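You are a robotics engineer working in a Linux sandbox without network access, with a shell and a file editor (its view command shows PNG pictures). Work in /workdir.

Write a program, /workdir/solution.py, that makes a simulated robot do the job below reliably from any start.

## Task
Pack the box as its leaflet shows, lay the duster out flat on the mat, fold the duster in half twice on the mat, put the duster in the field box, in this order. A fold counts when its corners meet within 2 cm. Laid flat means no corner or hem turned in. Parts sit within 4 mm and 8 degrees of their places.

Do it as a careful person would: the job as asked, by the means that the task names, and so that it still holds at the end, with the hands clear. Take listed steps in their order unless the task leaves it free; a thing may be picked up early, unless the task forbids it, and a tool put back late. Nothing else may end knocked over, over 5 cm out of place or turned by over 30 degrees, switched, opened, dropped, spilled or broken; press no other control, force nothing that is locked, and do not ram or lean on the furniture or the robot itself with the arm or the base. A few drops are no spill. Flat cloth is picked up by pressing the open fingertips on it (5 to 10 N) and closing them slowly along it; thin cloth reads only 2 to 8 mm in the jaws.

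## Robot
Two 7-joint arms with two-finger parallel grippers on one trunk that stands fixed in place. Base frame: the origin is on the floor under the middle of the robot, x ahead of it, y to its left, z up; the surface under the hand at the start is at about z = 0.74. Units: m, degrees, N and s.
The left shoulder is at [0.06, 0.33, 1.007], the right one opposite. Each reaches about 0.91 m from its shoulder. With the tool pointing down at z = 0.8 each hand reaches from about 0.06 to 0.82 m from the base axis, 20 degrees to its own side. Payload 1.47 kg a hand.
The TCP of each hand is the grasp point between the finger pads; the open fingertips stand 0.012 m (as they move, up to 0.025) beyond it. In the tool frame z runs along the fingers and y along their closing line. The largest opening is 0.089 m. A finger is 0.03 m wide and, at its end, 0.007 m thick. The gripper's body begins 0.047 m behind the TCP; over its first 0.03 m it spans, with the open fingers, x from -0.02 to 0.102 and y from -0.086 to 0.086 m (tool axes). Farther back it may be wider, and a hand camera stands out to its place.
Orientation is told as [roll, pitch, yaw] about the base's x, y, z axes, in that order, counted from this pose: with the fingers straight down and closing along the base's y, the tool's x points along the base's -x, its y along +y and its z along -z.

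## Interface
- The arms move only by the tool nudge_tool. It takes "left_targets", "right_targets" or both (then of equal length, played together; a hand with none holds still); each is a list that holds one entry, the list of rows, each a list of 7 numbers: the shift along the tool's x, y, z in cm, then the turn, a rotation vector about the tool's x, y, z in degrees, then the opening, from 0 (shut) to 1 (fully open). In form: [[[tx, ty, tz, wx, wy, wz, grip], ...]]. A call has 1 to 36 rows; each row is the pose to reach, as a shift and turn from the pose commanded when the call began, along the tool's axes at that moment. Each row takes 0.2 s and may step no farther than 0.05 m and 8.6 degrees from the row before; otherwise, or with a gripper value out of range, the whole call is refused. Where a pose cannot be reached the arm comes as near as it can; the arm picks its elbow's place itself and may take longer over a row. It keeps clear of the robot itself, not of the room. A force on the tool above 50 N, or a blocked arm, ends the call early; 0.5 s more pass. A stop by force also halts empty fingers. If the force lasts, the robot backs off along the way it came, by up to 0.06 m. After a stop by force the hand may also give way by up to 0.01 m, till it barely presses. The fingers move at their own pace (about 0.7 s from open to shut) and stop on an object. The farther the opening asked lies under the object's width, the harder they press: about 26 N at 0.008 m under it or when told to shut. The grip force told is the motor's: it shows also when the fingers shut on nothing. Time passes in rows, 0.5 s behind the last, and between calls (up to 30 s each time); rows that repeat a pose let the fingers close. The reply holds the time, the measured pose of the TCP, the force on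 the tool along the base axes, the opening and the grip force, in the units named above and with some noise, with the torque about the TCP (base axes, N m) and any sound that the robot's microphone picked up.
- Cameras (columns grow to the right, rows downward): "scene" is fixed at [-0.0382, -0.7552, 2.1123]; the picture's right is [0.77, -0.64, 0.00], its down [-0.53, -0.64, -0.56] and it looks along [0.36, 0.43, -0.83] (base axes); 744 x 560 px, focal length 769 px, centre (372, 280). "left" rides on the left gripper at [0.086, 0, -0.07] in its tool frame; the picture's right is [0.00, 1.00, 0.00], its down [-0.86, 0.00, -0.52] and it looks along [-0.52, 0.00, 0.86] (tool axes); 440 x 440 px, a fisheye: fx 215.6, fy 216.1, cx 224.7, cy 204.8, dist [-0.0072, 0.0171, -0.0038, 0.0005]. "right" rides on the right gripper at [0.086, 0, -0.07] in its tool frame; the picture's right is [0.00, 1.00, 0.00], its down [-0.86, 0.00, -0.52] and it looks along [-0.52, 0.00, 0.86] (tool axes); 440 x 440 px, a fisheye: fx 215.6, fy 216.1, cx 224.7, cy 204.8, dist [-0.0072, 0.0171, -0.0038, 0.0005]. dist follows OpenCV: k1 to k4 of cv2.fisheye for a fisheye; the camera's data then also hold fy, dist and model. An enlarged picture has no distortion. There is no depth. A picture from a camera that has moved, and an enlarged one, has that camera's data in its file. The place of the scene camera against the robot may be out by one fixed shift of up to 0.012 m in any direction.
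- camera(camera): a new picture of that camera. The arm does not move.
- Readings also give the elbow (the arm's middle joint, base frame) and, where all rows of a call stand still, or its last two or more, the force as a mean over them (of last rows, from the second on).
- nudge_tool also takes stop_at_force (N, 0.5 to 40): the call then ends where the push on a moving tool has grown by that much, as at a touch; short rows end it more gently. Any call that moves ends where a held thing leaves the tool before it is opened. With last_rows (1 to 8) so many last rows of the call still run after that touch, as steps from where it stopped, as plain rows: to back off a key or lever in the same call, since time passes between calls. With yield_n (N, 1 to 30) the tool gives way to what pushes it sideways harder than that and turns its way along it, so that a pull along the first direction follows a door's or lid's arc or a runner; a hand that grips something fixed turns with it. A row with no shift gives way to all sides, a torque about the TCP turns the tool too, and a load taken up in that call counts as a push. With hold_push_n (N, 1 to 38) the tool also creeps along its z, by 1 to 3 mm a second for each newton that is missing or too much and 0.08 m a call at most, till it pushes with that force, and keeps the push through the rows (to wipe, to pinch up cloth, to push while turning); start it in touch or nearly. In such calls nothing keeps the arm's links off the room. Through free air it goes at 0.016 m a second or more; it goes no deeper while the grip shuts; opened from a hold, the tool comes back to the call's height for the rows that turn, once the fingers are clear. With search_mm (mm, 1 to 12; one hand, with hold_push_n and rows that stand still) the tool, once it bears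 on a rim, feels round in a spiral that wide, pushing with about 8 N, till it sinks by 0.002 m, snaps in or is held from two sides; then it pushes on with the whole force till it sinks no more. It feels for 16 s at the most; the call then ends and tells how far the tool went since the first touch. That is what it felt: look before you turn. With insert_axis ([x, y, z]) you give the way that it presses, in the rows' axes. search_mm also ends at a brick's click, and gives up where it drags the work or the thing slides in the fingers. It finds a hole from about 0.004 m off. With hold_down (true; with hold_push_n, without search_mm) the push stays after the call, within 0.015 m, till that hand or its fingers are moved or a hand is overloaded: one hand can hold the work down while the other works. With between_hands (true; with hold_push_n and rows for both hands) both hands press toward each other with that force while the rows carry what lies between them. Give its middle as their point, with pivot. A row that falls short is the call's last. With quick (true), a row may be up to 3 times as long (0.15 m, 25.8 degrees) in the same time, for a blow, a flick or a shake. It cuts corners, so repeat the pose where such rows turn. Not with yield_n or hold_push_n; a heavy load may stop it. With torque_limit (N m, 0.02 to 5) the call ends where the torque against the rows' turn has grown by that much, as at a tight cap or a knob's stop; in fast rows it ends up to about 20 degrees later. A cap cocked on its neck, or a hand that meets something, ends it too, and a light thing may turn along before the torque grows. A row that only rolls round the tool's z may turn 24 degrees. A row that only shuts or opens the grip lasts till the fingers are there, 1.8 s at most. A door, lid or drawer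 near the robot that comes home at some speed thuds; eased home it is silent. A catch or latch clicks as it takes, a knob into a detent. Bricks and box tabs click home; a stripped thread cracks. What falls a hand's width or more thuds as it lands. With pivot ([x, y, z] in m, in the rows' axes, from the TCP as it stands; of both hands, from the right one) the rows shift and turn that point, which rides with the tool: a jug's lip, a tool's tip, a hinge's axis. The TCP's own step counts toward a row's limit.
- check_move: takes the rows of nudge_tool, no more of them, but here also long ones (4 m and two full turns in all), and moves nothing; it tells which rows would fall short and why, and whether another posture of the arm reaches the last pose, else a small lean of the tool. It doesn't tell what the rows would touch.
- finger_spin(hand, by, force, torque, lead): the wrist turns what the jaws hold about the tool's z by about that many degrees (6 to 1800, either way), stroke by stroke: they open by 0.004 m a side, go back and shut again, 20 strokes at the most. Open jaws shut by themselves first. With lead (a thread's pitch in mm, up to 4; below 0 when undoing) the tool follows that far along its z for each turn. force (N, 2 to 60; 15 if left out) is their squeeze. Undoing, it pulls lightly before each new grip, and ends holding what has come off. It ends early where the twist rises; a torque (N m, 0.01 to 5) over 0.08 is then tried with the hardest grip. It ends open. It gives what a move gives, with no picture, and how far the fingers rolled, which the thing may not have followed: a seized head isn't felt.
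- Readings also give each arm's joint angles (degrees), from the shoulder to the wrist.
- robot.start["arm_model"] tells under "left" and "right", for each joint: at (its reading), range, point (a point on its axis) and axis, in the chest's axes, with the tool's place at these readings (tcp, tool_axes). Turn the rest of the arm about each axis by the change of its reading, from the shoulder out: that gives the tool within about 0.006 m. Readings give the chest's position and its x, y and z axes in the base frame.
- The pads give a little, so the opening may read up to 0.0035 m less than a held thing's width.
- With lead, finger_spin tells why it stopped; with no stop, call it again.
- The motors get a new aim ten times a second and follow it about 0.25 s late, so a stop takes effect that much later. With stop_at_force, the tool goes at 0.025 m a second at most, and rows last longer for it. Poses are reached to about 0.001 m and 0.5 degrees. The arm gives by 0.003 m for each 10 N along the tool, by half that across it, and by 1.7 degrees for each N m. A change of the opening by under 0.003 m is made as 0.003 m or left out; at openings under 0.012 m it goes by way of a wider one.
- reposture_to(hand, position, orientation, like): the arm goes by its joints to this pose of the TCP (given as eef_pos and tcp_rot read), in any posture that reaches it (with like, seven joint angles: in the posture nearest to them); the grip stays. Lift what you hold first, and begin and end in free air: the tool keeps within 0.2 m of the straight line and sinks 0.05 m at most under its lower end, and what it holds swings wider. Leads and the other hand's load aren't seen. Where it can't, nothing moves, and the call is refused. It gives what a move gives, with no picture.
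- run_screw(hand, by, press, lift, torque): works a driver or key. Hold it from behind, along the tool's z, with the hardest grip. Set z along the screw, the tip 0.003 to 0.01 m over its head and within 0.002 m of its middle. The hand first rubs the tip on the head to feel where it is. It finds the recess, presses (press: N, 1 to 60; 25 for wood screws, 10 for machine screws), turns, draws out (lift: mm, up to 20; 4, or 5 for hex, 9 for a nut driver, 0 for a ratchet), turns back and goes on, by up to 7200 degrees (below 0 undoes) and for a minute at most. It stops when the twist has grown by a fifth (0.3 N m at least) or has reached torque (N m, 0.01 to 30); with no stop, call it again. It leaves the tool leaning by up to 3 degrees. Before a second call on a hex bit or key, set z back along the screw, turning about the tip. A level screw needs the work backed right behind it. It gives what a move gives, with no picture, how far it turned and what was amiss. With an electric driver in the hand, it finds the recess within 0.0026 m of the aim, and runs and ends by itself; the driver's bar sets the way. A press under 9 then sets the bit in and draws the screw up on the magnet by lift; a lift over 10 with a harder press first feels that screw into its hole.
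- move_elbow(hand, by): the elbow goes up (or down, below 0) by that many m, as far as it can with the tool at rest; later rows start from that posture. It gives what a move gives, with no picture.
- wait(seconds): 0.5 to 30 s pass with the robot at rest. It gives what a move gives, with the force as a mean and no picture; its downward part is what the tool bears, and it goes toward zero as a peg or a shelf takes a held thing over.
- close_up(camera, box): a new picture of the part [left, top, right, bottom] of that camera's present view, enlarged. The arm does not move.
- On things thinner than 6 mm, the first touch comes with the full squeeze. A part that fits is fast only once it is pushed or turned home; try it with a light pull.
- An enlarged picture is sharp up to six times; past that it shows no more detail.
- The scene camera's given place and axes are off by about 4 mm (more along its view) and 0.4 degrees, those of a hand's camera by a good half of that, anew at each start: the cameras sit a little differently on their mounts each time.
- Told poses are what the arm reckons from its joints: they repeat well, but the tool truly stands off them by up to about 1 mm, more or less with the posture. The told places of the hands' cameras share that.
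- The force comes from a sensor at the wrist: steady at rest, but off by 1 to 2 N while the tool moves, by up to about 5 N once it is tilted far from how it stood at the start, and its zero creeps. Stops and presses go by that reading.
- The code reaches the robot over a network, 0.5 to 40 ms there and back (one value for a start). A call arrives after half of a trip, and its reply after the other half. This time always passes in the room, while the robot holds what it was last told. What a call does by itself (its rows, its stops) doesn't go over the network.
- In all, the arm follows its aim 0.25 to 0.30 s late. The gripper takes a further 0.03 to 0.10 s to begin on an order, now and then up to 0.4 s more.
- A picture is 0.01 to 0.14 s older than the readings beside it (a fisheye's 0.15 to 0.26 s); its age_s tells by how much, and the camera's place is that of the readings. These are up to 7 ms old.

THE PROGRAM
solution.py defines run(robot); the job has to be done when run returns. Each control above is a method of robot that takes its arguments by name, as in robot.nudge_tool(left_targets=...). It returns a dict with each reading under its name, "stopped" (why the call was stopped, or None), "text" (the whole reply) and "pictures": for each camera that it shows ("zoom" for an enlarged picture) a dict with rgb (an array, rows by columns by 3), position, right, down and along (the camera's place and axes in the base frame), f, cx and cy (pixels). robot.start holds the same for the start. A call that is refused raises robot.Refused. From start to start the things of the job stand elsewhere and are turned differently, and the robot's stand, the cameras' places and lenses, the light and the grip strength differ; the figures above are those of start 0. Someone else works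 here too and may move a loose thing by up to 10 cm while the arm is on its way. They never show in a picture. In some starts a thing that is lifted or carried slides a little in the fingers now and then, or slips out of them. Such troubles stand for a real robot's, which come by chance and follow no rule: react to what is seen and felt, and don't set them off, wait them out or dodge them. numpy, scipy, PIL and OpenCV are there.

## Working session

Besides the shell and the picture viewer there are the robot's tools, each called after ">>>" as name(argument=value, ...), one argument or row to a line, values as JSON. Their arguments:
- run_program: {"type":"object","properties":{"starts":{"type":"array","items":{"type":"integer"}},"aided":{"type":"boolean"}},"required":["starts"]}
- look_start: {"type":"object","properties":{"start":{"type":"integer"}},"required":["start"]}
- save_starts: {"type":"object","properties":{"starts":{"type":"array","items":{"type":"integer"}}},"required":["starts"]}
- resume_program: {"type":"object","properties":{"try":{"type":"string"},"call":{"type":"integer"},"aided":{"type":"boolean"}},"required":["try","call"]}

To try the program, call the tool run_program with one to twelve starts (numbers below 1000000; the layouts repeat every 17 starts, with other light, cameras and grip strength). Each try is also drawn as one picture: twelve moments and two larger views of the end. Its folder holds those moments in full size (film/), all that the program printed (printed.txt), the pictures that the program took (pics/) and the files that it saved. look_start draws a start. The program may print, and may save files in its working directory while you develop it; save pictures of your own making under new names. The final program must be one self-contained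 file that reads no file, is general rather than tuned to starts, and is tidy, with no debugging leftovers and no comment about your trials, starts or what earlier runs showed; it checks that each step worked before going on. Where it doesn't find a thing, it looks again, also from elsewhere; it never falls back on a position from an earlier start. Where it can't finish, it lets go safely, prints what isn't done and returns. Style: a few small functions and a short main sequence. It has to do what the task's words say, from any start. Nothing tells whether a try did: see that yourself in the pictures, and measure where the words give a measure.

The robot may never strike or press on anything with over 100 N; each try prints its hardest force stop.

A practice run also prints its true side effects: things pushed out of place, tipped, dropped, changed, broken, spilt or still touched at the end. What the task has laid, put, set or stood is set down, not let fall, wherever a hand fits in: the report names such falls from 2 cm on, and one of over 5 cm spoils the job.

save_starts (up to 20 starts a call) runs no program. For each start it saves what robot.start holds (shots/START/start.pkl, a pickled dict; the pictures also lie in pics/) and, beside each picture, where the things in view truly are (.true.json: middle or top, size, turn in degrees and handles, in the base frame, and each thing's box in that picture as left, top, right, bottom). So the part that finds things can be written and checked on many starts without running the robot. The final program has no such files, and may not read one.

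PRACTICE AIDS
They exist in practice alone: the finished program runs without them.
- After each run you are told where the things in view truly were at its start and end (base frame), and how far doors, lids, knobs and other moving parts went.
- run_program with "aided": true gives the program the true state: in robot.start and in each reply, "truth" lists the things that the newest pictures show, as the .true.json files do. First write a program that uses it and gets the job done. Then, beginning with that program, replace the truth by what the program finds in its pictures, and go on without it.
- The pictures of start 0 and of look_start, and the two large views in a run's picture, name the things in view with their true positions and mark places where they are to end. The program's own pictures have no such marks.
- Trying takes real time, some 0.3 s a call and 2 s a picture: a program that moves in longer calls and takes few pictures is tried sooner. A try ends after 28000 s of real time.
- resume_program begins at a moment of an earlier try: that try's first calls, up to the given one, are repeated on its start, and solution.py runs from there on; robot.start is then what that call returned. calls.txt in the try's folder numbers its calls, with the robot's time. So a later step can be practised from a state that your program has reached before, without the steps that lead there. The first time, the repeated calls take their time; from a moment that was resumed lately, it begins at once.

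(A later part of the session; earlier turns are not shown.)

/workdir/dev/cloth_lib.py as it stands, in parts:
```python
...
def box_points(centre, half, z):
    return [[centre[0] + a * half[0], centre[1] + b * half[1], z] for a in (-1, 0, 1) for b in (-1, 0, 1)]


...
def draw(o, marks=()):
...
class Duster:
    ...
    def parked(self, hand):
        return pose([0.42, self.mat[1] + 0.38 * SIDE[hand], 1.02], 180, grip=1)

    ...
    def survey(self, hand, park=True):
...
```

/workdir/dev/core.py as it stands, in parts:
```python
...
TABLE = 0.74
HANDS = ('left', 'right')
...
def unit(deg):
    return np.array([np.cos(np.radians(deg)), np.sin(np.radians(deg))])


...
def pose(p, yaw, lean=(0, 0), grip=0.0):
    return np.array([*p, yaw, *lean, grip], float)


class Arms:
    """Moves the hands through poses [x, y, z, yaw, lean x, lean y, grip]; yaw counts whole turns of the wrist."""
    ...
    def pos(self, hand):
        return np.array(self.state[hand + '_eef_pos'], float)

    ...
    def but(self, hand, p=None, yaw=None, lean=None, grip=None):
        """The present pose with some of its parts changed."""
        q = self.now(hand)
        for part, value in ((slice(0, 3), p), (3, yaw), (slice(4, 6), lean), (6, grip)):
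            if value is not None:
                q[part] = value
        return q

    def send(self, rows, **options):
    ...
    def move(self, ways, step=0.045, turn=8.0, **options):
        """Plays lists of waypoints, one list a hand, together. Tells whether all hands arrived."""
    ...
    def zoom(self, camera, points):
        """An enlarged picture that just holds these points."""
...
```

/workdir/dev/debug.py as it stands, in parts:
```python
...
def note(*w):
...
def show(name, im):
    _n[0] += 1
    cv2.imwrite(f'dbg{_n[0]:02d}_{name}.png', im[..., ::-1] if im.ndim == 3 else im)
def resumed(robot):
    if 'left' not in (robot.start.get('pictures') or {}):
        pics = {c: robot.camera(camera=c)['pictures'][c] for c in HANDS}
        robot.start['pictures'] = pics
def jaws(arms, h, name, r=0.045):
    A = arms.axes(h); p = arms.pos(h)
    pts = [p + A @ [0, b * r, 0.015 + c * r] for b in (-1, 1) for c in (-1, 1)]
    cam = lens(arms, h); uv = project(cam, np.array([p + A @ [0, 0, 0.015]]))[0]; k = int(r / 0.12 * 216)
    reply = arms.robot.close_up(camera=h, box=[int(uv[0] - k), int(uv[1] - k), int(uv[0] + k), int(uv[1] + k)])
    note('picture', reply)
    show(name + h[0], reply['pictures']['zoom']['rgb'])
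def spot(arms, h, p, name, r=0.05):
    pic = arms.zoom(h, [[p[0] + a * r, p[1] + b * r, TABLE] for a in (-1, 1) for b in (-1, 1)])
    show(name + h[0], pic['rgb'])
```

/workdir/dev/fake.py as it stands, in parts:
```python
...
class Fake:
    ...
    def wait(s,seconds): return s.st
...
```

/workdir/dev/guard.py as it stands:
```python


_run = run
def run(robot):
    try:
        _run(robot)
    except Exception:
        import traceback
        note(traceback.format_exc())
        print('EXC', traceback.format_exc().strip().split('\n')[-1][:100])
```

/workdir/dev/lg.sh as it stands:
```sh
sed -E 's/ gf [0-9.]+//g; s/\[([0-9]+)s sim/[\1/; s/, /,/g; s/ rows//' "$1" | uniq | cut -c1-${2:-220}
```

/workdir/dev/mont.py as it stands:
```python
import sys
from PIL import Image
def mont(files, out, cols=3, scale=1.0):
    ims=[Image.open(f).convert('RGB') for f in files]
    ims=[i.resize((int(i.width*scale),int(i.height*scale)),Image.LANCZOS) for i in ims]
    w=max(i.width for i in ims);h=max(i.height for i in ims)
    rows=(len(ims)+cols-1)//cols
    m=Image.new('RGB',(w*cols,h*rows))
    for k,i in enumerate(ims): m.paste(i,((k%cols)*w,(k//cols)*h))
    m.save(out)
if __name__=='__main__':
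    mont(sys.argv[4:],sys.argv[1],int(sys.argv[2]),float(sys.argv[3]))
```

View /workdir/tmp/a.png

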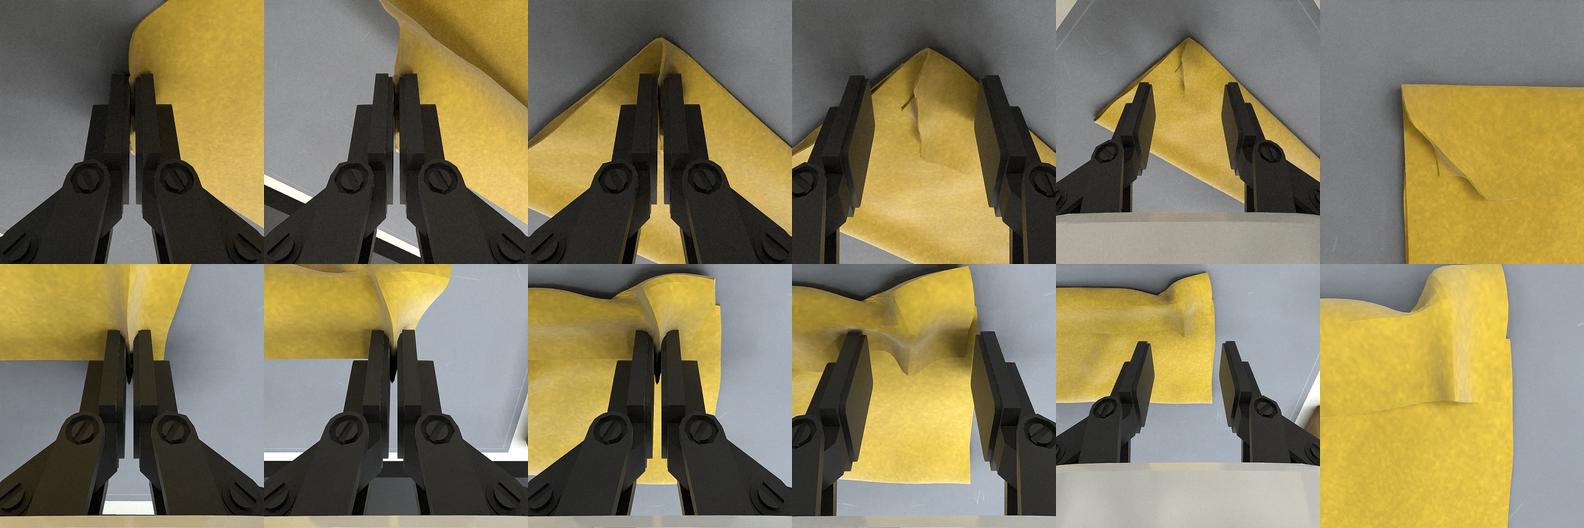

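```bash
cd /workdir; cat > dev/e4.py <<'E'
UP = np.array([0, 0, 1, 0, 0, 0, 0.0])
def pinch(arms, low):
    arms.move({h: [q + 0.1 * UP] for h, q in low.items()}, quick=True)
    arms.move({h: [q + 0.02 * UP, q] for h, q in low.items()})
    arms.send({h: [q] * 4 + [np.r_[q[:2], q[2] + 0.0002 * (i % 2), q[3:6], g] for i, g in enumerate(np.linspace(q[6], 0, 9)[1:])] for h, q in low.items()}, hold_push_n=6)
def top(arms, d, c, name):
    arms.move({'left': [pose([c[0], c[1] + 0.04, 1.0], 270, grip=1)], 'right': [d.parked('right')]}, quick=True)
    show(name, arms.zoom('left', box_points(c, (0.19, 0.17), TABLE))['rgb'])
def run(robot):
    resumed(robot)
    arms = Arms(robot)
    d = Duster(arms, [0.482, 0.024]); d.mid = 0.04
    pinch(arms, {'left': pose([0.627, 0.039, 0.768], 180, grip=0.45), 'right': pose([0.359, 0.038, 0.768], 180, grip=0.45)})
    for h in HANDS: jaws(arms, h, 'shut')
    base = {h: arms.pos(h) for h in HANDS}
    way = lambda pts: {h: [arms.but(h, base[h] + p) for p in pts] for h in HANDS}
    arms.move(way([(0, 0, 0.12), (0, 0.05, 0.22), (0, 0.16, 0.22)]), step=0.03)
    for h in HANDS: jaws(arms, h, 'up', 0.1)
    arms.move(way([(0, 0.13, 0.18), (0, -0.07, 0.02), (0, -0.10, 0.004)]), step=0.025)
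    for h in HANDS: jaws(arms, h, 'laid', 0.06)
    arms.move({h: [arms.but(h, grip=0.25), arms.but(h, arms.pos(h) + [0, 0, 0.05], grip=0.25)] for h in HANDS})
    top(arms, d, [0.49, 0.04], 'fold1')
    pinch(arms, {'left': pose([0.492, 0.115, 0.769], 270, grip=0.45), 'right': pose([0.492, -0.04, 0.769], 90, grip=0.45)})
    for h in HANDS: jaws(arms, h, 'shut')
    base = {h: arms.pos(h) for h in HANDS}
    arms.move(way([(0, 0, 0.10), (0.03, 0, 0.17), (0.10, 0, 0.17)]), step=0.03)
    for h in HANDS: jaws(arms, h, 'up', 0.1)
    arms.move(way([(0.08, 0, 0.13), (-0.07, 0, 0.02), (-0.10, 0, 0.006)]), step=0.025)
    arms.move({h: [arms.but(h, grip=0.25), arms.but(h, arms.pos(h) + [0, 0, 0.05], grip=0.25)] for h in HANDS})
    top(arms, d, [0.47, 0.04], 'fold2')
E
cat dev/core.py dev/debug.py dev/cloth_lib.py dev/e4.py dev/guard.py > solution.py; python3 dev/fake.py
```

```text
sim 29.700000000000003 calls 15
```

>>> resume_program(
  try="007_start4",
  call=40,
  aided=true,
)

```text
start 4: the program ran to its end; ended at 112 s after 28 calls; force stops 0; side effects: none; picture: runs/010_start4/film.png
truly, at the start (base frame, m): flight pack middle [0.573, -0.399, 0.795], turned -76.0 degrees; flight pack middle [0.629, -0.392, 0.795], turned -90.0 degrees; glue bottle middle [0.649, -0.498, 0.791], turned 60.0 degrees; propeller tube middle [0.657, -0.307, 0.807], turned -171.0 degrees; cell checker middle [0.582, -0.488, 0.778], turned 131.0 degrees; duster middle [0.688, 0.021, 0.763], its own corners [[0.624, 0.107, 0.741], [0.597, 0.017, 0.748], [0.799, -0.068, 0.741], [0.64, 0.078, 0.784]], 18% lying open; mat top [0.482, 0.024, 0.74], turned -90.0 degrees; field box top [0.343, -0.421, 0.746], turned -90.0 degrees; field box middle [0.375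, -0.421, 0.763], turned -90.0 degrees; field box leaflet middle [0.861, -0.318, 0.873], turned -95.0 degrees; teal t-shirt middle [0.881, 0.114, 0.779], its own corners (two of the hem, then the upper outer ends) [[0.8, 0.119, 0.746], [0.876, 0.137, 0.745], [0.897, 0.015, 0.745], [0.82, 0.187, 0.747]], the middle of its top edge [0.973, 0.061, 0.746], 17% lying open; laundry tub middle [0.872, 0.104, 0.782], turned -90.0 degrees; folded teal t-shirt middle [0.378, 0.461, 0.771], turned -89.0 degrees; folded teal t-shirt middle [0.376, 0.453, 0.75], turned -91.0 degrees
truly, at the end (base frame, m): flight pack middle [0.573, -0.399, 0.795], turned -76.0 degrees; flight pack middle [0.629, -0.392, 0.795], turned -90.0 degrees; glue bottle middle [0.649, -0.498, 0.791], turned 60.0 degrees; propeller tube middle [0.657, -0.307, 0.807], turned -171.0 degrees; cell checker middle [0.582, -0.488, 0.778], turned 131.0 degrees; duster middle [0.478, -0.002, 0.75], its own corners [[0.547, 0.118, 0.743], [0.515, 0.133, 0.741], [0.442, 0.01, 0.741], [0.589, 0.009, 0.751]], 32% lying open; mat top [0.482, 0.024, 0.74], turned -90.0 degrees; field box top [0.343, -0.421, 0.746], turned -90.0 degrees; field box middle [0.375, -0.421, 0.763], turned -90.0 degrees
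```

```bash
cd /workdir; R=$(ls -d runs/* | tail -1); sh dev/lg.sh $R/log.txt | tail -25; python3 dev/mont.py tmp/a.png 4 0.8 $R/dbg*.png
```

```text
  [10 78.1] 5 l [0.6268,0.0375,0.8699] [0.3,-0.2,179.8] F [0.4,-0.6,1.6] w 0.0396 | r [0.3605,0.0372,0.8659] [0.6,0.1,179.9] F [0.1,0.2,0.5] w 0.0396
  [13 79.2] 3 l [0.6263,0.0414,0.7658] [-0.1,0.1,180.0] F [0.1,-0.2,3.3] w 0.0396 | r [0.3599,0.0386,0.7679] [-0.2,0.3,179.9] F [0.1,0.0,0.1] w 0.0396
  [31 83.2] 12 l [0.6277,0.0377,0.7663] [0.0,-0.2,-180.0] F [-1.5,0.5,6.8] w 0.0024 | r [0.3593,0.0384,0.7664] [-0.3,0.0,179.8] F [-0.4,-1.6,6.2] w 0.0024
  picture TRUTH [[0.657,0.225,0.742],[0.345,0.226,0.741],[0.337,-0.151,0.741],[0.645,-0.148,0.741]] open 0.91 top 0.756
  [54 87.4] 12 l [0.625,0.1974,0.9837] [0.0,-0.2,-179.9] F [0.0,0.0,-0.1] w 0.0024 | r [0.359,0.1986,0.9836] [-0.3,0.0,179.8] F [0.0,-0.1,0.0] w 0.0024
  picture TRUTH [[0.654,0.215,0.772],[0.347,0.215,0.768],[0.341,0.217,0.771],[0.641,0.197,0.771]] open 0.08 top 0.973
  picture TRUTH [[0.654,0.213,0.772],[0.347,0.215,0.768],[0.341,0.217,0.771],[0.641,0.196,0.771]] open 0.08 top 0.973
  [83 91.8] 15 l [0.6285,-0.0604,0.7708] [0.0,-0.2,-179.9] F [0.0,-0.3,1.2] w 0.0024 | r [0.3592,-0.0623,0.7712] [-0.4,0.0,179.8] F [-0.2,-0.1,1.1] w 0.0024
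  picture TRUTH [[0.656,0.126,0.75],[0.346,0.129,0.746],[0.338,0.123,0.749],[0.65,0.125,0.747]] open 0.5 top 0.76
  [93 93.2] 3 l [0.6287,-0.0605,0.8197] [0.0,-0.2,-179.9] F [0.0,0.2,-0.3] w 0.0224 | r [0.3592,-0.0621,0.821] [-0.3,0.0,179.9] F [-0.3,0.1,0.2] w 0.0224
  [98 95.5] 5 l [0.4897,0.0783,0.9994] [-0.1,0.4,-89.8] F [-0.2,0.0,0.2] w 0.0888 | r [0.4218,-0.3558,1.0201] [0.0,0.0,-179.7] F [-0.3,0.0,0.3] w 0.0888
  picture TRUTH [[0.656,0.126,0.75],[0.346,0.13,0.746],[0.338,0.123,0.749],[0.65,0.125,0.747]] open 0.51 top 0.753
  [102 97.1] 5 l [0.4924,0.1148,0.8698] [0.1,-0.4,-90.1] F [-0.2,-0.2,0.6] w 0.04 | r [0.4921,-0.0402,0.8679] [0.3,0.3,89.8] F [0.1,-0.1,0.5] w 0.0396
  [108 99.1] 3 l [0.4918,0.1152,0.7696] [0.0,0.3,-90.0] F [-0.1,0.1,0.1] w 0.04 | r [0.492,-0.04,0.7695] [0.1,-0.3,90.0] F [-0.1,0.0,0.1] w 0.0396
  [129 102.4] 12 l [0.4929,0.1141,0.7674] [0.6,-0.2,-90.1] F [-0.4,-0.3,5.3] w 0.0024 | r [0.4939,-0.0396,0.7668] [-0.8,0.0,89.9] F [-0.1,-0.2,6.3] w 0.002
  picture TRUTH [[0.645,0.118,0.752],[0.369,0.134,0.741],[0.345,0.124,0.749],[0.644,0.119,0.751]] open 0.47 top 0.757
  [149 105.2] 10 l [0.5934,0.1159,0.9331] [0.0,-0.2,-90.1] F [-0.5,-0.3,-0.3] w 0.0024 | r [0.594,-0.0392,0.9313] [-0.1,-0.1,89.9] F [-0.4,-0.1,-0.1] w 0.002
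  picture TRUTH [[0.606,0.116,0.753],[0.59,0.132,0.781],[0.465,0.005,0.75],[0.588,0.031,0.754]] open 0.16 top 0.921
  picture TRUTH [[0.607,0.116,0.753],[0.588,0.132,0.781],[0.465,0.005,0.75],[0.588,0.031,0.754]] open 0.16 top 0.921
  [176 108.4] 12 l [0.3927,0.1132,0.7734] [0.0,-0.3,-90.1] F [0.0,0.0,0.3] w 0.0024 | r [0.3941,-0.0408,0.7729] [-0.1,-0.2,89.9] F [-0.1,-0.4,0.8] w 0.002
  [183 109.7] 3 l [0.3924,0.1128,0.823] [0.1,-0.3,-90.1] F [-0.4,-0.2,-0.4] w 0.0224 | r [0.3941,-0.0403,0.823] [-0.2,-0.2,89.9] F [-0.2,-0.3,-0.2] w 0.022
  [188 112.1] 5 l [0.471,0.0801,1.0004] [-0.3,0.1,-90.1] F [-0.1,-0.1,0.1] w 0.0888 | r [0.4215,-0.3539,1.0217] [0.3,0.1,-179.9] F [-0.1,-0.1,0.0] w 0.0888
  picture TRUTH [[0.547,0.118,0.743],[0.515,0.133,0.741],[0.442,0.01,0.741],[0.589,0.009,0.751]] open 0.32 top 0.782
```

View /workdir/tmp/a.png

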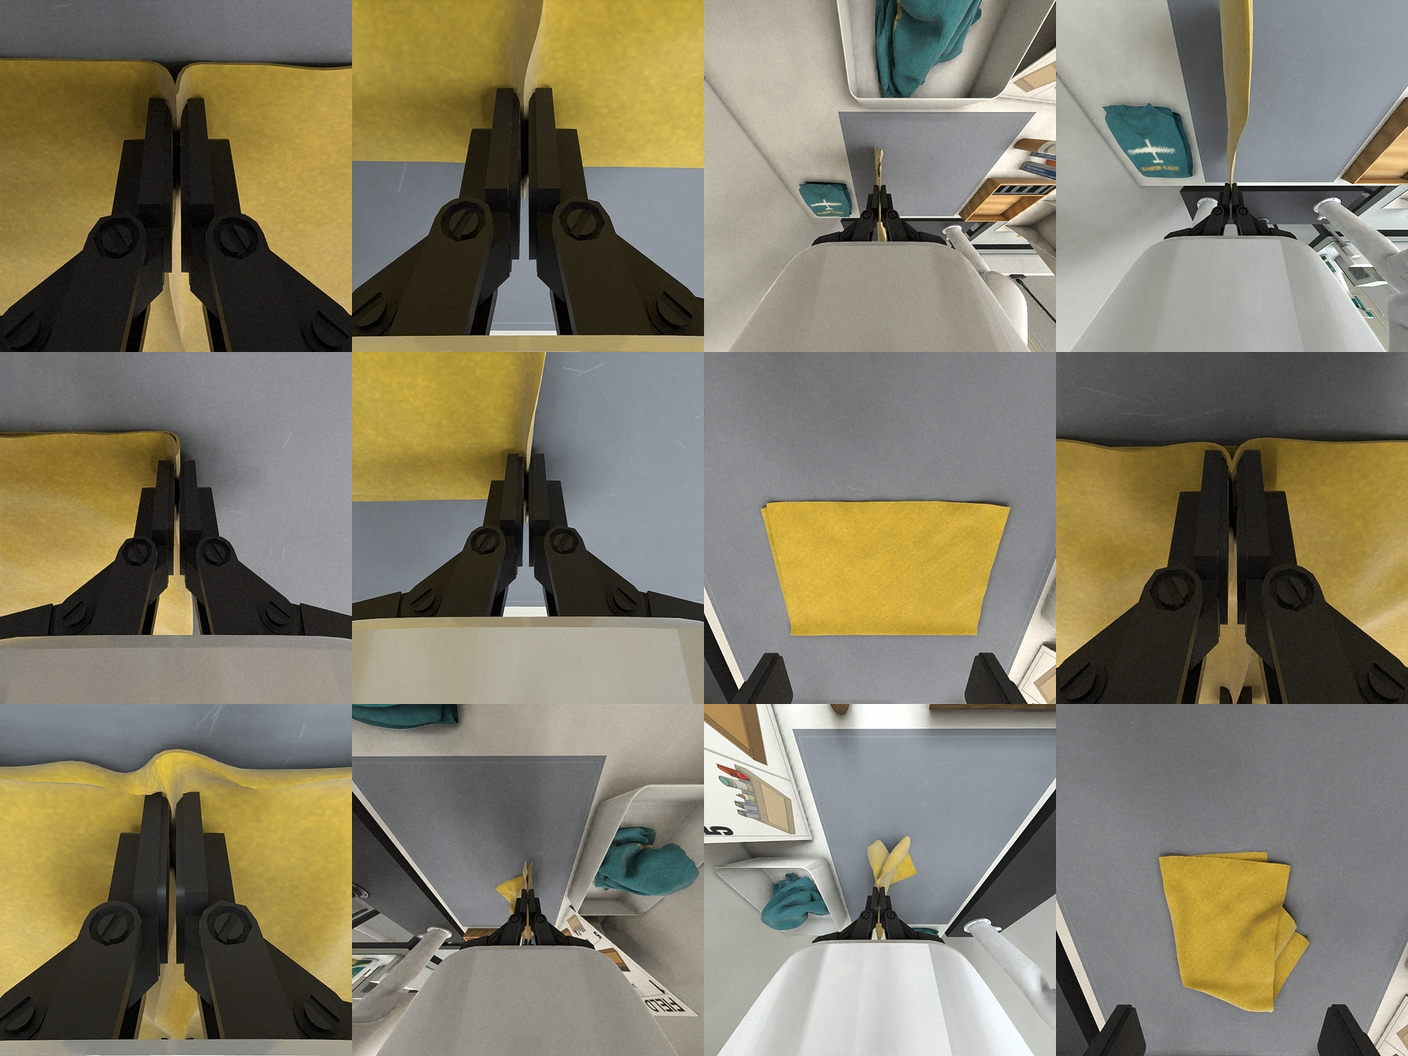

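```bash
cd /workdir; sed -n 41,58p runs/010_start4/calls.txt | tr '\n' ';'; cat > dev/e4.py <<'E'
UP = np.array([0, 0, 1, 0, 0, 0, 0.0])
def pinch(arms, low, force=6, n=8):
    arms.move({h: [q + 0.02 * UP, q] for h, q in low.items()})
    arms.send({h: [q] * 6 + [np.r_[q[:2], q[2] + 0.0002 * (i % 2), q[3:6], g] for i, g in enumerate(np.linspace(q[6], 0, n + 1)[1:])] for h, q in low.items()}, hold_push_n=force)
def run(robot):
    resumed(robot)
    arms = Arms(robot)
    d = Duster(arms, [0.482, 0.024]); d.mid = 0.04
    arms.move({'left': [pose([0.5, 0.115, 0.87], 270, grip=0.45)], 'right': [pose([0.5, -0.04, 0.87], 90, grip=0.45)]}, quick=True)
    for x, force, g, inset in ((0.41, 12, 0.45, 0.016), (0.58, 10, 0.45, 0.0), (0.495, 22, 0.45, 0.016), (0.495, 10, 0.9, 0.016)):
        note('test', x, force, g, inset)
        low = {'left': pose([x, 0.127 - inset, 0.768], 270, grip=g), 'right': pose([x, -0.07 + inset, 0.768], 90, grip=g)}
        pinch(arms, low, force, int(g * 18))
        arms.move({h: [arms.but(h, arms.pos(h) + [0, 0, 0.03])] for h in HANDS})
        for h in HANDS: jaws(arms, h, 'up', 0.05)
        arms.move({h: [arms.but(h, low[h][:3] + [0, 0, 0.002])] for h in HANDS})
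        arms.send({h: [arms.but(h)] * 3 + [arms.but(h, arms.pos(h) + [0, 0, 0.0002 * (i % 2)], grip=v) for i, v in enumerate(np.linspace(0, g + 0.1, 9)[1:])] for h in HANDS}, hold_push_n=6)
        arms.move({h: [arms.but(h, arms.pos(h) + [0, 0, 0.03])] for h in HANDS})
        jaws(arms, 'left', 'off', 0.05)
E
cat dev/core.py dev/debug.py dev/cloth_lib.py dev/e4.py dev/guard.py > solution.py; python3 dev/fake.py
```

```text
41 76.5 s camera;42 76.5 s camera;43 78.1 s nudge_tool;44 79.2 s nudge_tool;45 83.2 s nudge_tool;46 83.2 s close_up;47 83.2 s close_up;48 87.4 s nudge_tool;49 87.4 s close_up;50 87.4 s close_up;51 91.8 s nudge_tool;52 91.8 s close_up;53 91.8 s close_up;54 93.2 s nudge_tool;55 95.5 s nudge_tool;56 95.6 s close_up;57 97.1 s nudge_tool;58 99.1 s nudge_tool;sim 42.800000000000004 calls 26
```

>>> resume_program(
  try="010_start4",
  call=55,
  aided=true,
)

```text
start 4: the program ran to its end; ended at 175 s after 39 calls; force stops 0; side effects: none; picture: runs/011_start4/film.png
truly, at the start (base frame, m): flight pack middle [0.573, -0.399, 0.795], turned -76.0 degrees; flight pack middle [0.629, -0.392, 0.795], turned -90.0 degrees; glue bottle middle [0.649, -0.498, 0.791], turned 60.0 degrees; propeller tube middle [0.657, -0.307, 0.807], turned -171.0 degrees; cell checker middle [0.582, -0.488, 0.778], turned 131.0 degrees; duster middle [0.688, 0.021, 0.763], its own corners [[0.624, 0.107, 0.741], [0.597, 0.017, 0.748], [0.799, -0.068, 0.741], [0.64, 0.078, 0.784]], 18% lying open; mat top [0.482, 0.024, 0.74], turned -90.0 degrees; field box top [0.343, -0.421, 0.746], turned -90.0 degrees; field box middle [0.375, -0.421, 0.763], turned -90.0 degrees; field box leaflet middle [0.861, -0.318, 0.873], turned -95.0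 degrees; teal t-shirt middle [0.881, 0.114, 0.779], its own corners (two of the hem, then the upper outer ends) [[0.8, 0.119, 0.746], [0.876, 0.137, 0.745], [0.897, 0.015, 0.745], [0.82, 0.187, 0.747]], the middle of its top edge [0.973, 0.061, 0.746], 17% lying open; laundry tub middle [0.872, 0.104, 0.782], turned -90.0 degrees; folded teal t-shirt middle [0.378, 0.461, 0.771], turned -89.0 degrees; folded teal t-shirt middle [0.376, 0.453, 0.75], turned -91.0 degrees
truly, at the end (base frame, m): flight pack middle [0.573, -0.399, 0.795], turned -76.0 degrees; flight pack middle [0.629, -0.392, 0.795], turned -90.0 degrees; glue bottle middle [0.649, -0.498, 0.791], turned 60.0 degrees; propeller tube middle [0.657, -0.307, 0.807], turned -171.0 degrees; cell checker middle [0.582, -0.488, 0.778], turned 131.0 degrees; duster middle [0.503, 0.026, 0.745], its own corners [[0.644, 0.117, 0.746], [0.387, 0.129, 0.744], [0.374, 0.124, 0.748], [0.651, 0.112, 0.751]], 44% lying open; mat top [0.482, 0.024, 0.74], turned -90.0 degrees; field box top [0.343, -0.421, 0.746], turned -90.0 degrees; folded teal t-shirt middle [0.376, 0.453, 0.75], turned -91.0 degrees; folded teal t-shirt middle [0.378, 0.461, 0.771], turned -89.0 degrees; field box middle [0.375, -0.421, 0.763], turned -90.0 degrees; laundry tub middle [0.872, 0.104, 0.782], turned -90.0 degrees; teal t-shirt middle [0.881, 0.114, 0.779], its own corners (two of the hem, then the upper outer ends) [[0.8, 0.119, 0.746], [0.876, 0.137, 0.745], [0.897, 0.015, 0.745], [0.82, 0.187, 0.747]], the middle of its top edge [0.973, 0.061, 0.746], 17% lying open; field box leaflet middle [0.861, -0.318, 0.873], turned -95.0 degrees
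```

```bash
cd /workdir; R=$(ls -d runs/* | tail -1); sh dev/lg.sh $R/log.txt | grep -E 'test|pic|F .* w 0.00' | awk '!(/pic/ && p){print} {p=/pic/}'; python3 dev/mont.py tmp/a.png 6 0.6 $R/dbg*.png
```

```text
test 0.41 12 0.45 0.016
  [144 109.1] 14 l [0.4115,0.1089,0.7672] [0.4,-0.1,-90.3] F [-3.4,-0.2,12.6] w 0.0036 | r [0.412,-0.0533,0.7671] [-0.1,-0.6,90.1] F [-0.6,-0.4,11.9] w 0.0068
  [150 110.4] 1 l [0.4101,0.1105,0.7912] [0.1,0.0,-90.3] F [-0.1,-0.3,0.0] w 0.0024 | r [0.4109,-0.0539,0.7901] [0.2,-0.4,90.1] F [-0.2,-0.3,0.0] w 0.0016
  picture TRUTH [[0.642,0.123,0.749],[0.373,0.13,0.743],[0.341,0.12,0.75],[0.644,0.12,0.749]] open 0.47 top 0.781
  [156 111.2] 1 l [0.4107,0.1111,0.7697] [0.1,0.0,-90.3] F [-0.1,-0.8,-0.1] w 0.0024 | r [0.4109,-0.0535,0.7721] [0.1,-0.5,90.1] F [0.2,0.6,4.4] w 0.0016
  picture TRUTH [[0.643,0.123,0.749],[0.348,0.129,0.744],[0.336,0.12,0.748],[0.644,0.12,0.749]] open 0.49 top 0.758
test 0.58 10 0.45 0.0
  [275 132.6] 14 l [0.5832,0.1258,0.7674] [0.6,-0.3,-90.1] F [-0.9,0.7,9.8] w 0.0048 | r [0.5816,-0.0698,0.7668] [-0.4,-0.2,90.0] F [0.0,0.4,8.8] w 0.0052
  [290 133.9] 1 l [0.5803,0.1266,0.79] [0.1,0.1,-90.1] F [-0.2,-0.5,-0.1] w 0.0032 | r [0.58,-0.0704,0.7903] [-0.1,-0.1,90.0] F [-0.2,0.4,0.3] w 0.0052
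  picture TRUTH [[0.618,0.123,0.744],[0.363,0.132,0.744],[0.35,0.125,0.748],[0.62,0.121,0.744]] open 0.44 top 0.782
  [301 134.7] 1 l [0.5799,0.1272,0.7701] [0.1,0.1,-90.1] F [-0.2,-0.7,0.1] w 0.0032 | r [0.5803,-0.0695,0.771] [-0.1,-0.1,90.0] F [-0.2,0.2,0.2] w 0.0052
  picture TRUTH [[0.644,0.123,0.749],[0.363,0.132,0.744],[0.35,0.125,0.749],[0.64,0.12,0.746]] open 0.47 top 0.76
test 0.495 22 0.45 0.016
  [399 150.5] 14 l [0.4992,0.1087,0.7672] [0.6,-0.3,-90.2] F [-3.6,0.3,21.4] w 0.0068 | r [0.4985,-0.0525,0.767] [-0.8,-0.3,90.0] F [-4.7,0.0,22.8] w 0.008
  [410 151.8] 1 l [0.4951,0.1117,0.7842] [-0.1,0.0,-90.1] F [-0.1,0.1,0.0] w 0.0024 | r [0.4957,-0.0539,0.7847] [-0.1,0.1,90.0] F [-0.1,-0.1,0.4] w 0.0016
  picture TRUTH [[0.649,0.121,0.748],[0.373,0.131,0.743],[0.358,0.122,0.748],[0.646,0.12,0.746]] open 0.46 top 0.774
  [417 152.6] 1 l [0.4951,0.1104,0.7698] [-0.1,0.0,-90.1] F [-0.1,0.2,0.0] w 0.0024 | r [0.4946,-0.0539,0.7701] [-0.1,0.1,90.0] F [0.3,0.0,1.1] w 0.0016
  picture TRUTH [[0.653,0.119,0.748],[0.37,0.132,0.743],[0.355,0.123,0.749],[0.65,0.119,0.747]] open 0.47 top 0.758
test 0.495 10 0.9 0.016
  picture TRUTH [[0.625,0.12,0.746],[0.4,0.13,0.744],[0.386,0.124,0.748],[0.633,0.116,0.75]] open 0.39 top 0.795
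```

View /workdir/tmp/a.png

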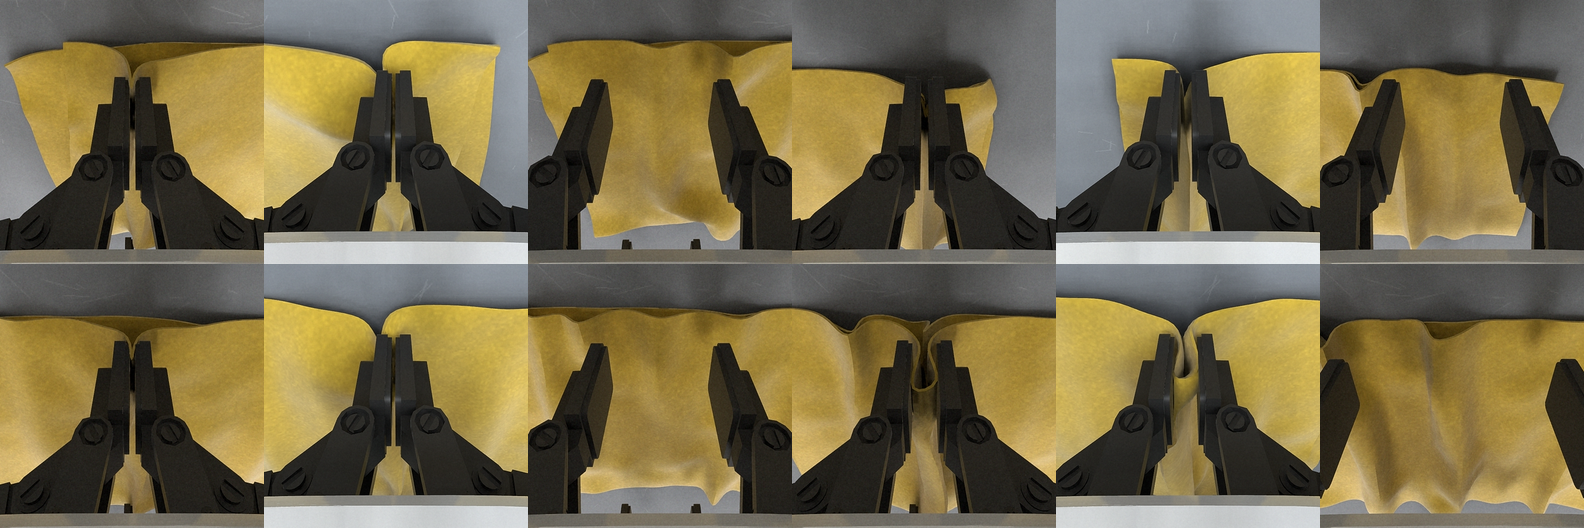

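```bash
cd /workdir; cat > dev/e4.py <<'E'
UP = np.array([0, 0, 1, 0, 0, 0, 0.0])
def pinch(arms, low, force=7, n=8):
    arms.move({h: [q + 0.02 * UP, q] for h, q in low.items()})
    arms.send({h: [q] * 5 + [np.r_[q[:2], q[2] + 0.0002 * (i % 2), q[3:6], g] for i, g in enumerate(np.linspace(q[6], 0, n + 1)[1:])] for h, q in low.items()}, hold_push_n=force)
def run(robot):
    resumed(robot)
    arms = Arms(robot)
    d = Duster(arms, [0.482, 0.024]); d.mid = 0.04
    far = {'left': [0.653, 0.243], 'right': [0.641, -0.159]}
    arms.move({h: [pose([0.52, far[h][1], 0.84], 180, grip=1)] for h in HANDS}, quick=True)
    for k in range(2):
        for h in HANDS: spot(arms, h, far[h], 'far', 0.04)
        if k == 0: robot.wait(seconds=30)
    C = {'left': np.array([0.344, 0.239]), 'right': np.array([0.338, -0.164])}
    head = {'left': -45, 'right': 45}; inset = {'left': 0.03, 'right': 0.022}
    low = {h: pose([*(C[h] + unit(head[h]) * inset[h]), 0.768], 180 + head[h], grip=0.45) for h in HANDS}
    arms.move({h: [q + 0.08 * UP] for h, q in low.items()}, quick=True)
    pinch(arms, low)
    for h in HANDS: jaws(arms, h, 'shut')
    base = {h: arms.pos(h) for h in HANDS}
    way = lambda pts: {h: [arms.but(h, base[h] + p) for p in pts] for h in HANDS}
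    arms.move(way([(0.05, 0, 0.12), (0.27, 0, 0.32)]), step=0.04)
    arms.move(way([(0.25, 0, 0.28), (-0.01, 0, 0.025), (-0.06, 0, 0.003)]), step=0.03)
    for h in HANDS: jaws(arms, h, 'laid')
    arms.send({h: [arms.but(h)] * 4 + [arms.but(h, arms.pos(h) + [0, 0, 0.0002 * (i % 2)], grip=v) for i, v in enumerate(np.linspace(0, 0.55, 9)[1:])] for h in HANDS}, hold_push_n=6)
    arms.move({h: [arms.but(h, arms.pos(h) + [0, 0, 0.03])] for h in HANDS})
    for h in HANDS: jaws(arms, h, 'off', 0.06)
    o = d.survey('left'); show('all', draw(o)[150:650, 100:650])
E
cat dev/core.py dev/debug.py dev/cloth_lib.py dev/e4.py dev/guard.py > solution.py; python3 dev/fake.py
```

```text
sim 20.8 calls 10
```

>>> resume_program(
  try="007_start4",
  call=40,
  aided=true,
)

```text
start 4: the program ran to its end; ended at 137 s after 23 calls; force stops 0; side effects: none; picture: runs/012_start4/film.png
truly, at the start (base frame, m): flight pack middle [0.573, -0.399, 0.795], turned -76.0 degrees; flight pack middle [0.629, -0.392, 0.795], turned -90.0 degrees; glue bottle middle [0.649, -0.498, 0.791], turned 60.0 degrees; propeller tube middle [0.657, -0.307, 0.807], turned -171.0 degrees; cell checker middle [0.582, -0.488, 0.778], turned 131.0 degrees; duster middle [0.688, 0.021, 0.763], its own corners [[0.624, 0.107, 0.741], [0.597, 0.017, 0.748], [0.799, -0.068, 0.741], [0.64, 0.078, 0.784]], 18% lying open; mat top [0.482, 0.024, 0.74], turned -90.0 degrees; field box top [0.343, -0.421, 0.746], turned -90.0 degrees; field box middle [0.375, -0.421, 0.763], turned -90.0 degrees; field box leaflet middle [0.861, -0.318, 0.873], turned -95.0 degrees; teal t-shirt middle [0.881, 0.114, 0.779], its own corners (two of the hem, then the upper outer ends) [[0.8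, 0.119, 0.746], [0.876, 0.137, 0.745], [0.897, 0.015, 0.745], [0.82, 0.187, 0.747]], the middle of its top edge [0.973, 0.061, 0.746], 17% lying open; laundry tub middle [0.872, 0.104, 0.782], turned -90.0 degrees; folded teal t-shirt middle [0.378, 0.461, 0.771], turned -89.0 degrees; folded teal t-shirt middle [0.376, 0.453, 0.75], turned -91.0 degrees
truly, at the end (base frame, m): flight pack middle [0.573, -0.399, 0.795], turned -76.0 degrees; flight pack middle [0.629, -0.392, 0.795], turned -90.0 degrees; glue bottle middle [0.649, -0.498, 0.791], turned 60.0 degrees; propeller tube middle [0.657, -0.307, 0.807], turned -171.0 degrees; cell checker middle [0.582, -0.488, 0.778], turned 131.0 degrees; duster middle [0.518, -0.094, 0.749], its own corners [[0.598, 0.108, 0.754], [0.53, -0.189, 0.741], [0.279, -0.157, 0.741], [0.576, -0.187, 0.748]], 39% lying open; mat top [0.482, 0.024, 0.74], turned -90.0 degrees; field box top [0.343, -0.421, 0.746], turned -90.0 degrees; field box middle [0.375, -0.421, 0.763], turned -90.0 degrees
```

```bash
cd /workdir; R=$(ls -d runs/* | tail -1); sh dev/lg.sh $R/log.txt ; python3 dev/mont.py tmp/a.png 4 0.65 $R/dbg*.png
```

```text
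  [11 78.9] 5 l [0.5174,0.2424,0.8403] [0.2,-0.3,-179.9] F [-0.4,0.0,0.2] w 0.0884 | r [0.521,-0.1611,0.8403] [0.2,0.4,179.9] F [-0.2,0.0,0.6] w 0.0888
  picture TRUTH [[0.653,0.243,0.744],[0.344,0.239,0.741],[0.338,-0.164,0.741],[0.641,-0.159,0.741]] open 0.98 top 0.752
  [57 111.6] 3 l [0.365,0.2185,0.8477] [-0.1,-0.3,135.1] F [0.0,-0.1,0.1] w 0.0404 | r [0.3537,-0.1467,0.848] [-0.1,0.0,-135.2] F [-0.1,-0.5,0.3] w 0.0404
  [59 112.7] 3 l [0.3658,0.2187,0.7681] [-0.1,0.0,135.1] F [-0.1,0.2,0.0] w 0.0404 | r [0.3538,-0.1494,0.7674] [-0.1,-0.3,-135.1] F [0.1,0.1,0.5] w 0.0404
  [86 120.3] 13 l [0.3665,0.2162,0.7659] [0.2,0.2,134.5] F [0.5,-0.9,4.8] w 0.0 | r [0.3541,-0.1459,0.7668] [0.0,0.2,-134.5] F [-0.2,1.8,6.9] w 0.0024
  picture TRUTH [[0.644,0.247,0.741],[0.34,0.235,0.741],[0.346,-0.154,0.74],[0.637,-0.162,0.741]] open 0.93 top 0.76
  picture TRUTH [[0.645,0.247,0.741],[0.34,0.236,0.741],[0.346,-0.154,0.74],[0.637,-0.162,0.741]] open 0.93 top 0.76
  [104 123.5] 12 l [0.6351,0.2183,1.0828] [0.2,0.2,134.6] F [0.1,0.4,-0.8] w 0.0 | r [0.6237,-0.1493,1.0842] [0.1,0.2,-134.7] F [-0.3,-0.2,0.0] w 0.0024
  [126 127.6] 17 l [0.3065,0.2148,0.7685] [0.1,0.3,134.6] F [-0.1,0.2,0.1] w 0.0 | r [0.2933,-0.1458,0.7708] [0.1,0.3,-134.7] F [0.1,-0.2,0.6] w 0.0024
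  picture TRUTH [[0.598,0.108,0.754],[0.53,-0.189,0.741],[0.282,-0.156,0.743],[0.576,-0.187,0.748]] open 0.39 top 0.787
  [156 132.6] 12 l [0.3068,0.215,0.763] [-0.2,0.0,134.7] F [-1.0,1.1,6.2] w 0.0488 | r [0.2934,-0.1457,0.7636] [0.2,0.4,-134.7] F [-0.8,-0.2,4.3] w 0.0492
  [161 133.5] 1 l [0.3064,0.2155,0.7917] [-0.2,0.1,134.7] F [0.1,0.2,0.0] w 0.0488 | r [0.2933,-0.1455,0.7931] [0.0,0.1,-134.8] F [0.0,-0.1,0.3] w 0.0488
  picture TRUTH [[0.598,0.108,0.754],[0.53,-0.189,0.741],[0.279,-0.157,0.741],[0.576,-0.187,0.748]] open 0.39 top 0.787
  [168 136.6] 8 l [0.4515,0.1019,1.1202] [0.1,-0.1,-90.0] F [-0.2,0.0,0.0] w 0.0884 | r [0.4203,-0.3559,1.0197] [0.0,0.0,-179.9] F [-0.2,-0.2,0.4] w 0.0888
  picture TRUTH [[0.598,0.108,0.754],[0.53,-0.189,0.741],[0.279,-0.157,0.741],[0.576,-0.187,0.748]] open 0.39 top 0.787
```

View /workdir/tmp/a.png

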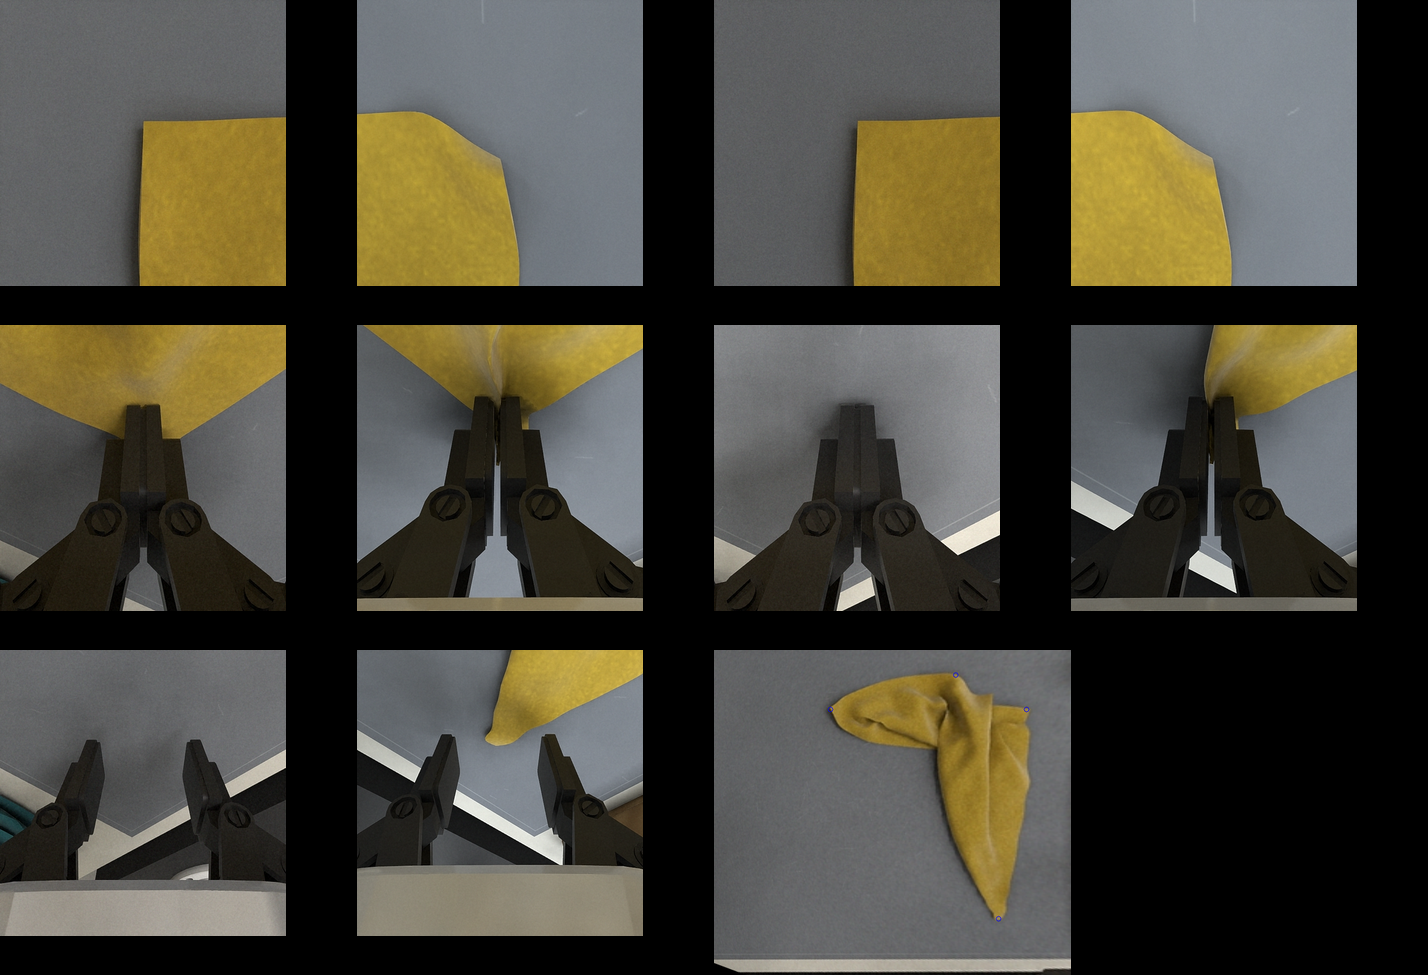

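```bash
cd /workdir; cat > dev/e4.py <<'E'
UP = np.array([0, 0, 1, 0, 0, 0, 0.0])
def pinch(arms, low, force=10, n=8):
    arms.move({h: [q + 0.02 * UP, q] for h, q in low.items()})
    arms.send({h: [q] * 5 + [np.r_[q[:2], q[2] + 0.0002 * (i % 2), q[3:6], g] for i, g in enumerate(np.linspace(q[6], 0, n + 1)[1:])] for h, q in low.items()}, hold_push_n=force)
def top(arms, d, c, name):
    arms.move({'left': [pose([c[0], c[1] + 0.02, 0.95], 270, grip=1)], 'right': [d.parked('right')]}, quick=True)
    show(name, arms.zoom('left', box_points(c, (0.12, 0.13), TABLE))['rgb'])
def run(robot):
    resumed(robot)
    arms = Arms(robot)
    d = Duster(arms, [0.482, 0.024]); d.mid = 0.04
    low = {'left': pose([0.497, 0.125, 0.768], 270, grip=0.55), 'right': pose([0.497, -0.068, 0.768], 90, grip=0.55)}
    arms.move({h: [q + 0.1 * UP] for h, q in low.items()}, quick=True)
    pinch(arms, low)
    for h in HANDS: jaws(arms, h, 'shut')
    base = {h: arms.pos(h) for h in HANDS}
    way = lambda pts: {h: [arms.but(h, base[h] + p) for p in pts] for h in HANDS}
    arms.move(way([(0, 0, 0.10), (0.03, 0, 0.16), (0.10, 0, 0.16)]), step=0.03)
    for h in HANDS: jaws(arms, h, 'up', 0.06)
    arms.move(way([(0.08, 0, 0.13), (-0.07, 0, 0.02), (-0.10, 0, 0.006)]), step=0.025)
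    arms.move({h: [arms.but(h, grip=0.25), arms.but(h, arms.pos(h) + [0, 0, 0.05], grip=0.25)] for h in HANDS})
    top(arms, d, [0.46, 0.03], 'fold2')
E
cat dev/core.py dev/debug.py dev/cloth_lib.py dev/e4.py dev/guard.py > solution.py; python3 dev/fake.py
```

```text
sim 16.2 calls 8
```

>>> resume_program(
  try="010_start4",
  call=55,
  aided=true,
)

```text
start 4: the program ran to its end; ended at 120 s after 14 calls; force stops 0; side effects: none; picture: runs/013_start4/film.png
truly, at the start (base frame, m): flight pack middle [0.573, -0.399, 0.795], turned -76.0 degrees; flight pack middle [0.629, -0.392, 0.795], turned -90.0 degrees; glue bottle middle [0.649, -0.498, 0.791], turned 60.0 degrees; propeller tube middle [0.657, -0.307, 0.807], turned -171.0 degrees; cell checker middle [0.582, -0.488, 0.778], turned 131.0 degrees; duster middle [0.688, 0.021, 0.763], its own corners [[0.624, 0.107, 0.741], [0.597, 0.017, 0.748], [0.799, -0.068, 0.741], [0.64, 0.078, 0.784]], 18% lying open; mat top [0.482, 0.024, 0.74], turned -90.0 degrees; field box top [0.343, -0.421, 0.746], turned -90.0 degrees; field box middle [0.375, -0.421, 0.763], turned -90.0 degrees; field box leaflet middle [0.861, -0.318, 0.873], turned -95.0 degrees; teal t-shirt middle [0.881, 0.114, 0.779], its own corners (two of the hem, then the upper outer ends) [[0.8, 0.119, 0.746], [0.876, 0.137, 0.745], [0.897, 0.015, 0.745], [0.82, 0.187, 0.747]], the middle of its top edge [0.973, 0.061, 0.746], 17% lying open; laundry tub middle [0.872, 0.104, 0.782], turned -90.0 degrees; folded teal t-shirt middle [0.378, 0.461, 0.771], turned -89.0 degrees; folded teal t-shirt middle [0.376, 0.453, 0.75], turned -91.0 degrees
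truly, at the end (base frame, m): flight pack middle [0.573, -0.399, 0.795], turned -76.0 degrees; flight pack middle [0.629, -0.392, 0.795], turned -90.0 degrees; glue bottle middle [0.649, -0.498, 0.791], turned 60.0 degrees; propeller tube middle [0.657, -0.307, 0.807], turned -171.0 degrees; cell checker middle [0.582, -0.488, 0.778], turned 131.0 degrees; duster middle [0.464, 0.031, 0.744], its own corners [[0.539, 0.128, 0.754], [0.519, 0.136, 0.741], [0.539, 0.129, 0.741], [0.539, 0.125, 0.753]], 26% lying open; mat top [0.482, 0.024, 0.74], turned -90.0 degrees; field box top [0.343, -0.421, 0.746], turned -90.0 degrees; field box middle [0.375, -0.421, 0.763], turned -90.0 degrees
```

```bash
cd /workdir; R=$(ls -d runs/* | tail -1); sh dev/lg.sh $R/log.txt ; python3 dev/mont.py tmp/a.png 5 0.7 $R/dbg*.png
```

```text
  [9 98.0] 5 l [0.4964,0.1238,0.8693] [0.2,-0.3,-90.0] F [-0.1,0.1,0.1] w 0.0488 | r [0.4976,-0.0691,0.8679] [0.4,0.0,89.9] F [-0.1,-0.2,0.3] w 0.0488
  [14 99.9] 3 l [0.4968,0.1257,0.7678] [-0.1,0.0,-90.0] F [-0.2,0.1,0.1] w 0.0488 | r [0.497,-0.0666,0.768] [-0.1,0.0,90.0] F [-0.1,-0.3,0.3] w 0.0488
  [76 109.2] 13 l [0.4993,0.1227,0.7676] [0.7,-0.2,-90.3] F [-1.1,-0.1,9.8] w 0.008 | r [0.4987,-0.0673,0.7667] [-0.4,-0.2,89.8] F [-0.3,0.2,9.9] w 0.0036
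  picture TRUTH [[0.64,0.124,0.75],[0.37,0.131,0.745],[0.361,0.127,0.747],[0.639,0.122,0.748]] open 0.45 top 0.763
  [97 112.0] 10 l [0.5998,0.1246,0.9189] [0.2,0.0,-89.8] F [0.0,-0.4,-0.1] w 0.0044 | r [0.5978,-0.0678,0.9196] [0.0,0.2,89.8] F [-0.2,0.2,0.2] w 0.0036
  picture TRUTH [[0.616,0.123,0.756],[0.585,0.135,0.767],[0.577,0.123,0.754],[0.607,0.121,0.755]] open 0.06 top 0.911
  picture TRUTH [[0.615,0.123,0.756],[0.584,0.135,0.767],[0.575,0.124,0.755],[0.606,0.121,0.755]] open 0.07 top 0.911
  [123 115.8] 12 l [0.3986,0.1246,0.7742] [0.2,0.0,-89.8] F [0.2,-0.5,0.4] w 0.0044 | r [0.3989,-0.067,0.7721] [0.0,0.1,89.8] F [-0.4,0.1,2.3] w 0.0036
  [132 117.2] 3 l [0.3981,0.1249,0.8243] [0.3,0.0,-90.3] F [0.1,0.1,0.0] w 0.0224 | r [0.3982,-0.0671,0.8214] [-0.1,0.1,89.9] F [-0.3,-0.1,0.4] w 0.0216
  [135 119.5] 5 l [0.461,0.0492,0.9499] [-0.3,-0.1,-89.7] F [-0.2,0.0,0.0] w 0.0888 | r [0.4215,-0.3553,1.021] [-0.2,0.0,180.0] F [-0.3,-0.1,0.2] w 0.0888
  picture TRUTH [[0.539,0.128,0.754],[0.519,0.136,0.741],[0.539,0.129,0.741],[0.539,0.125,0.753]] open 0.26 top 0.768
```

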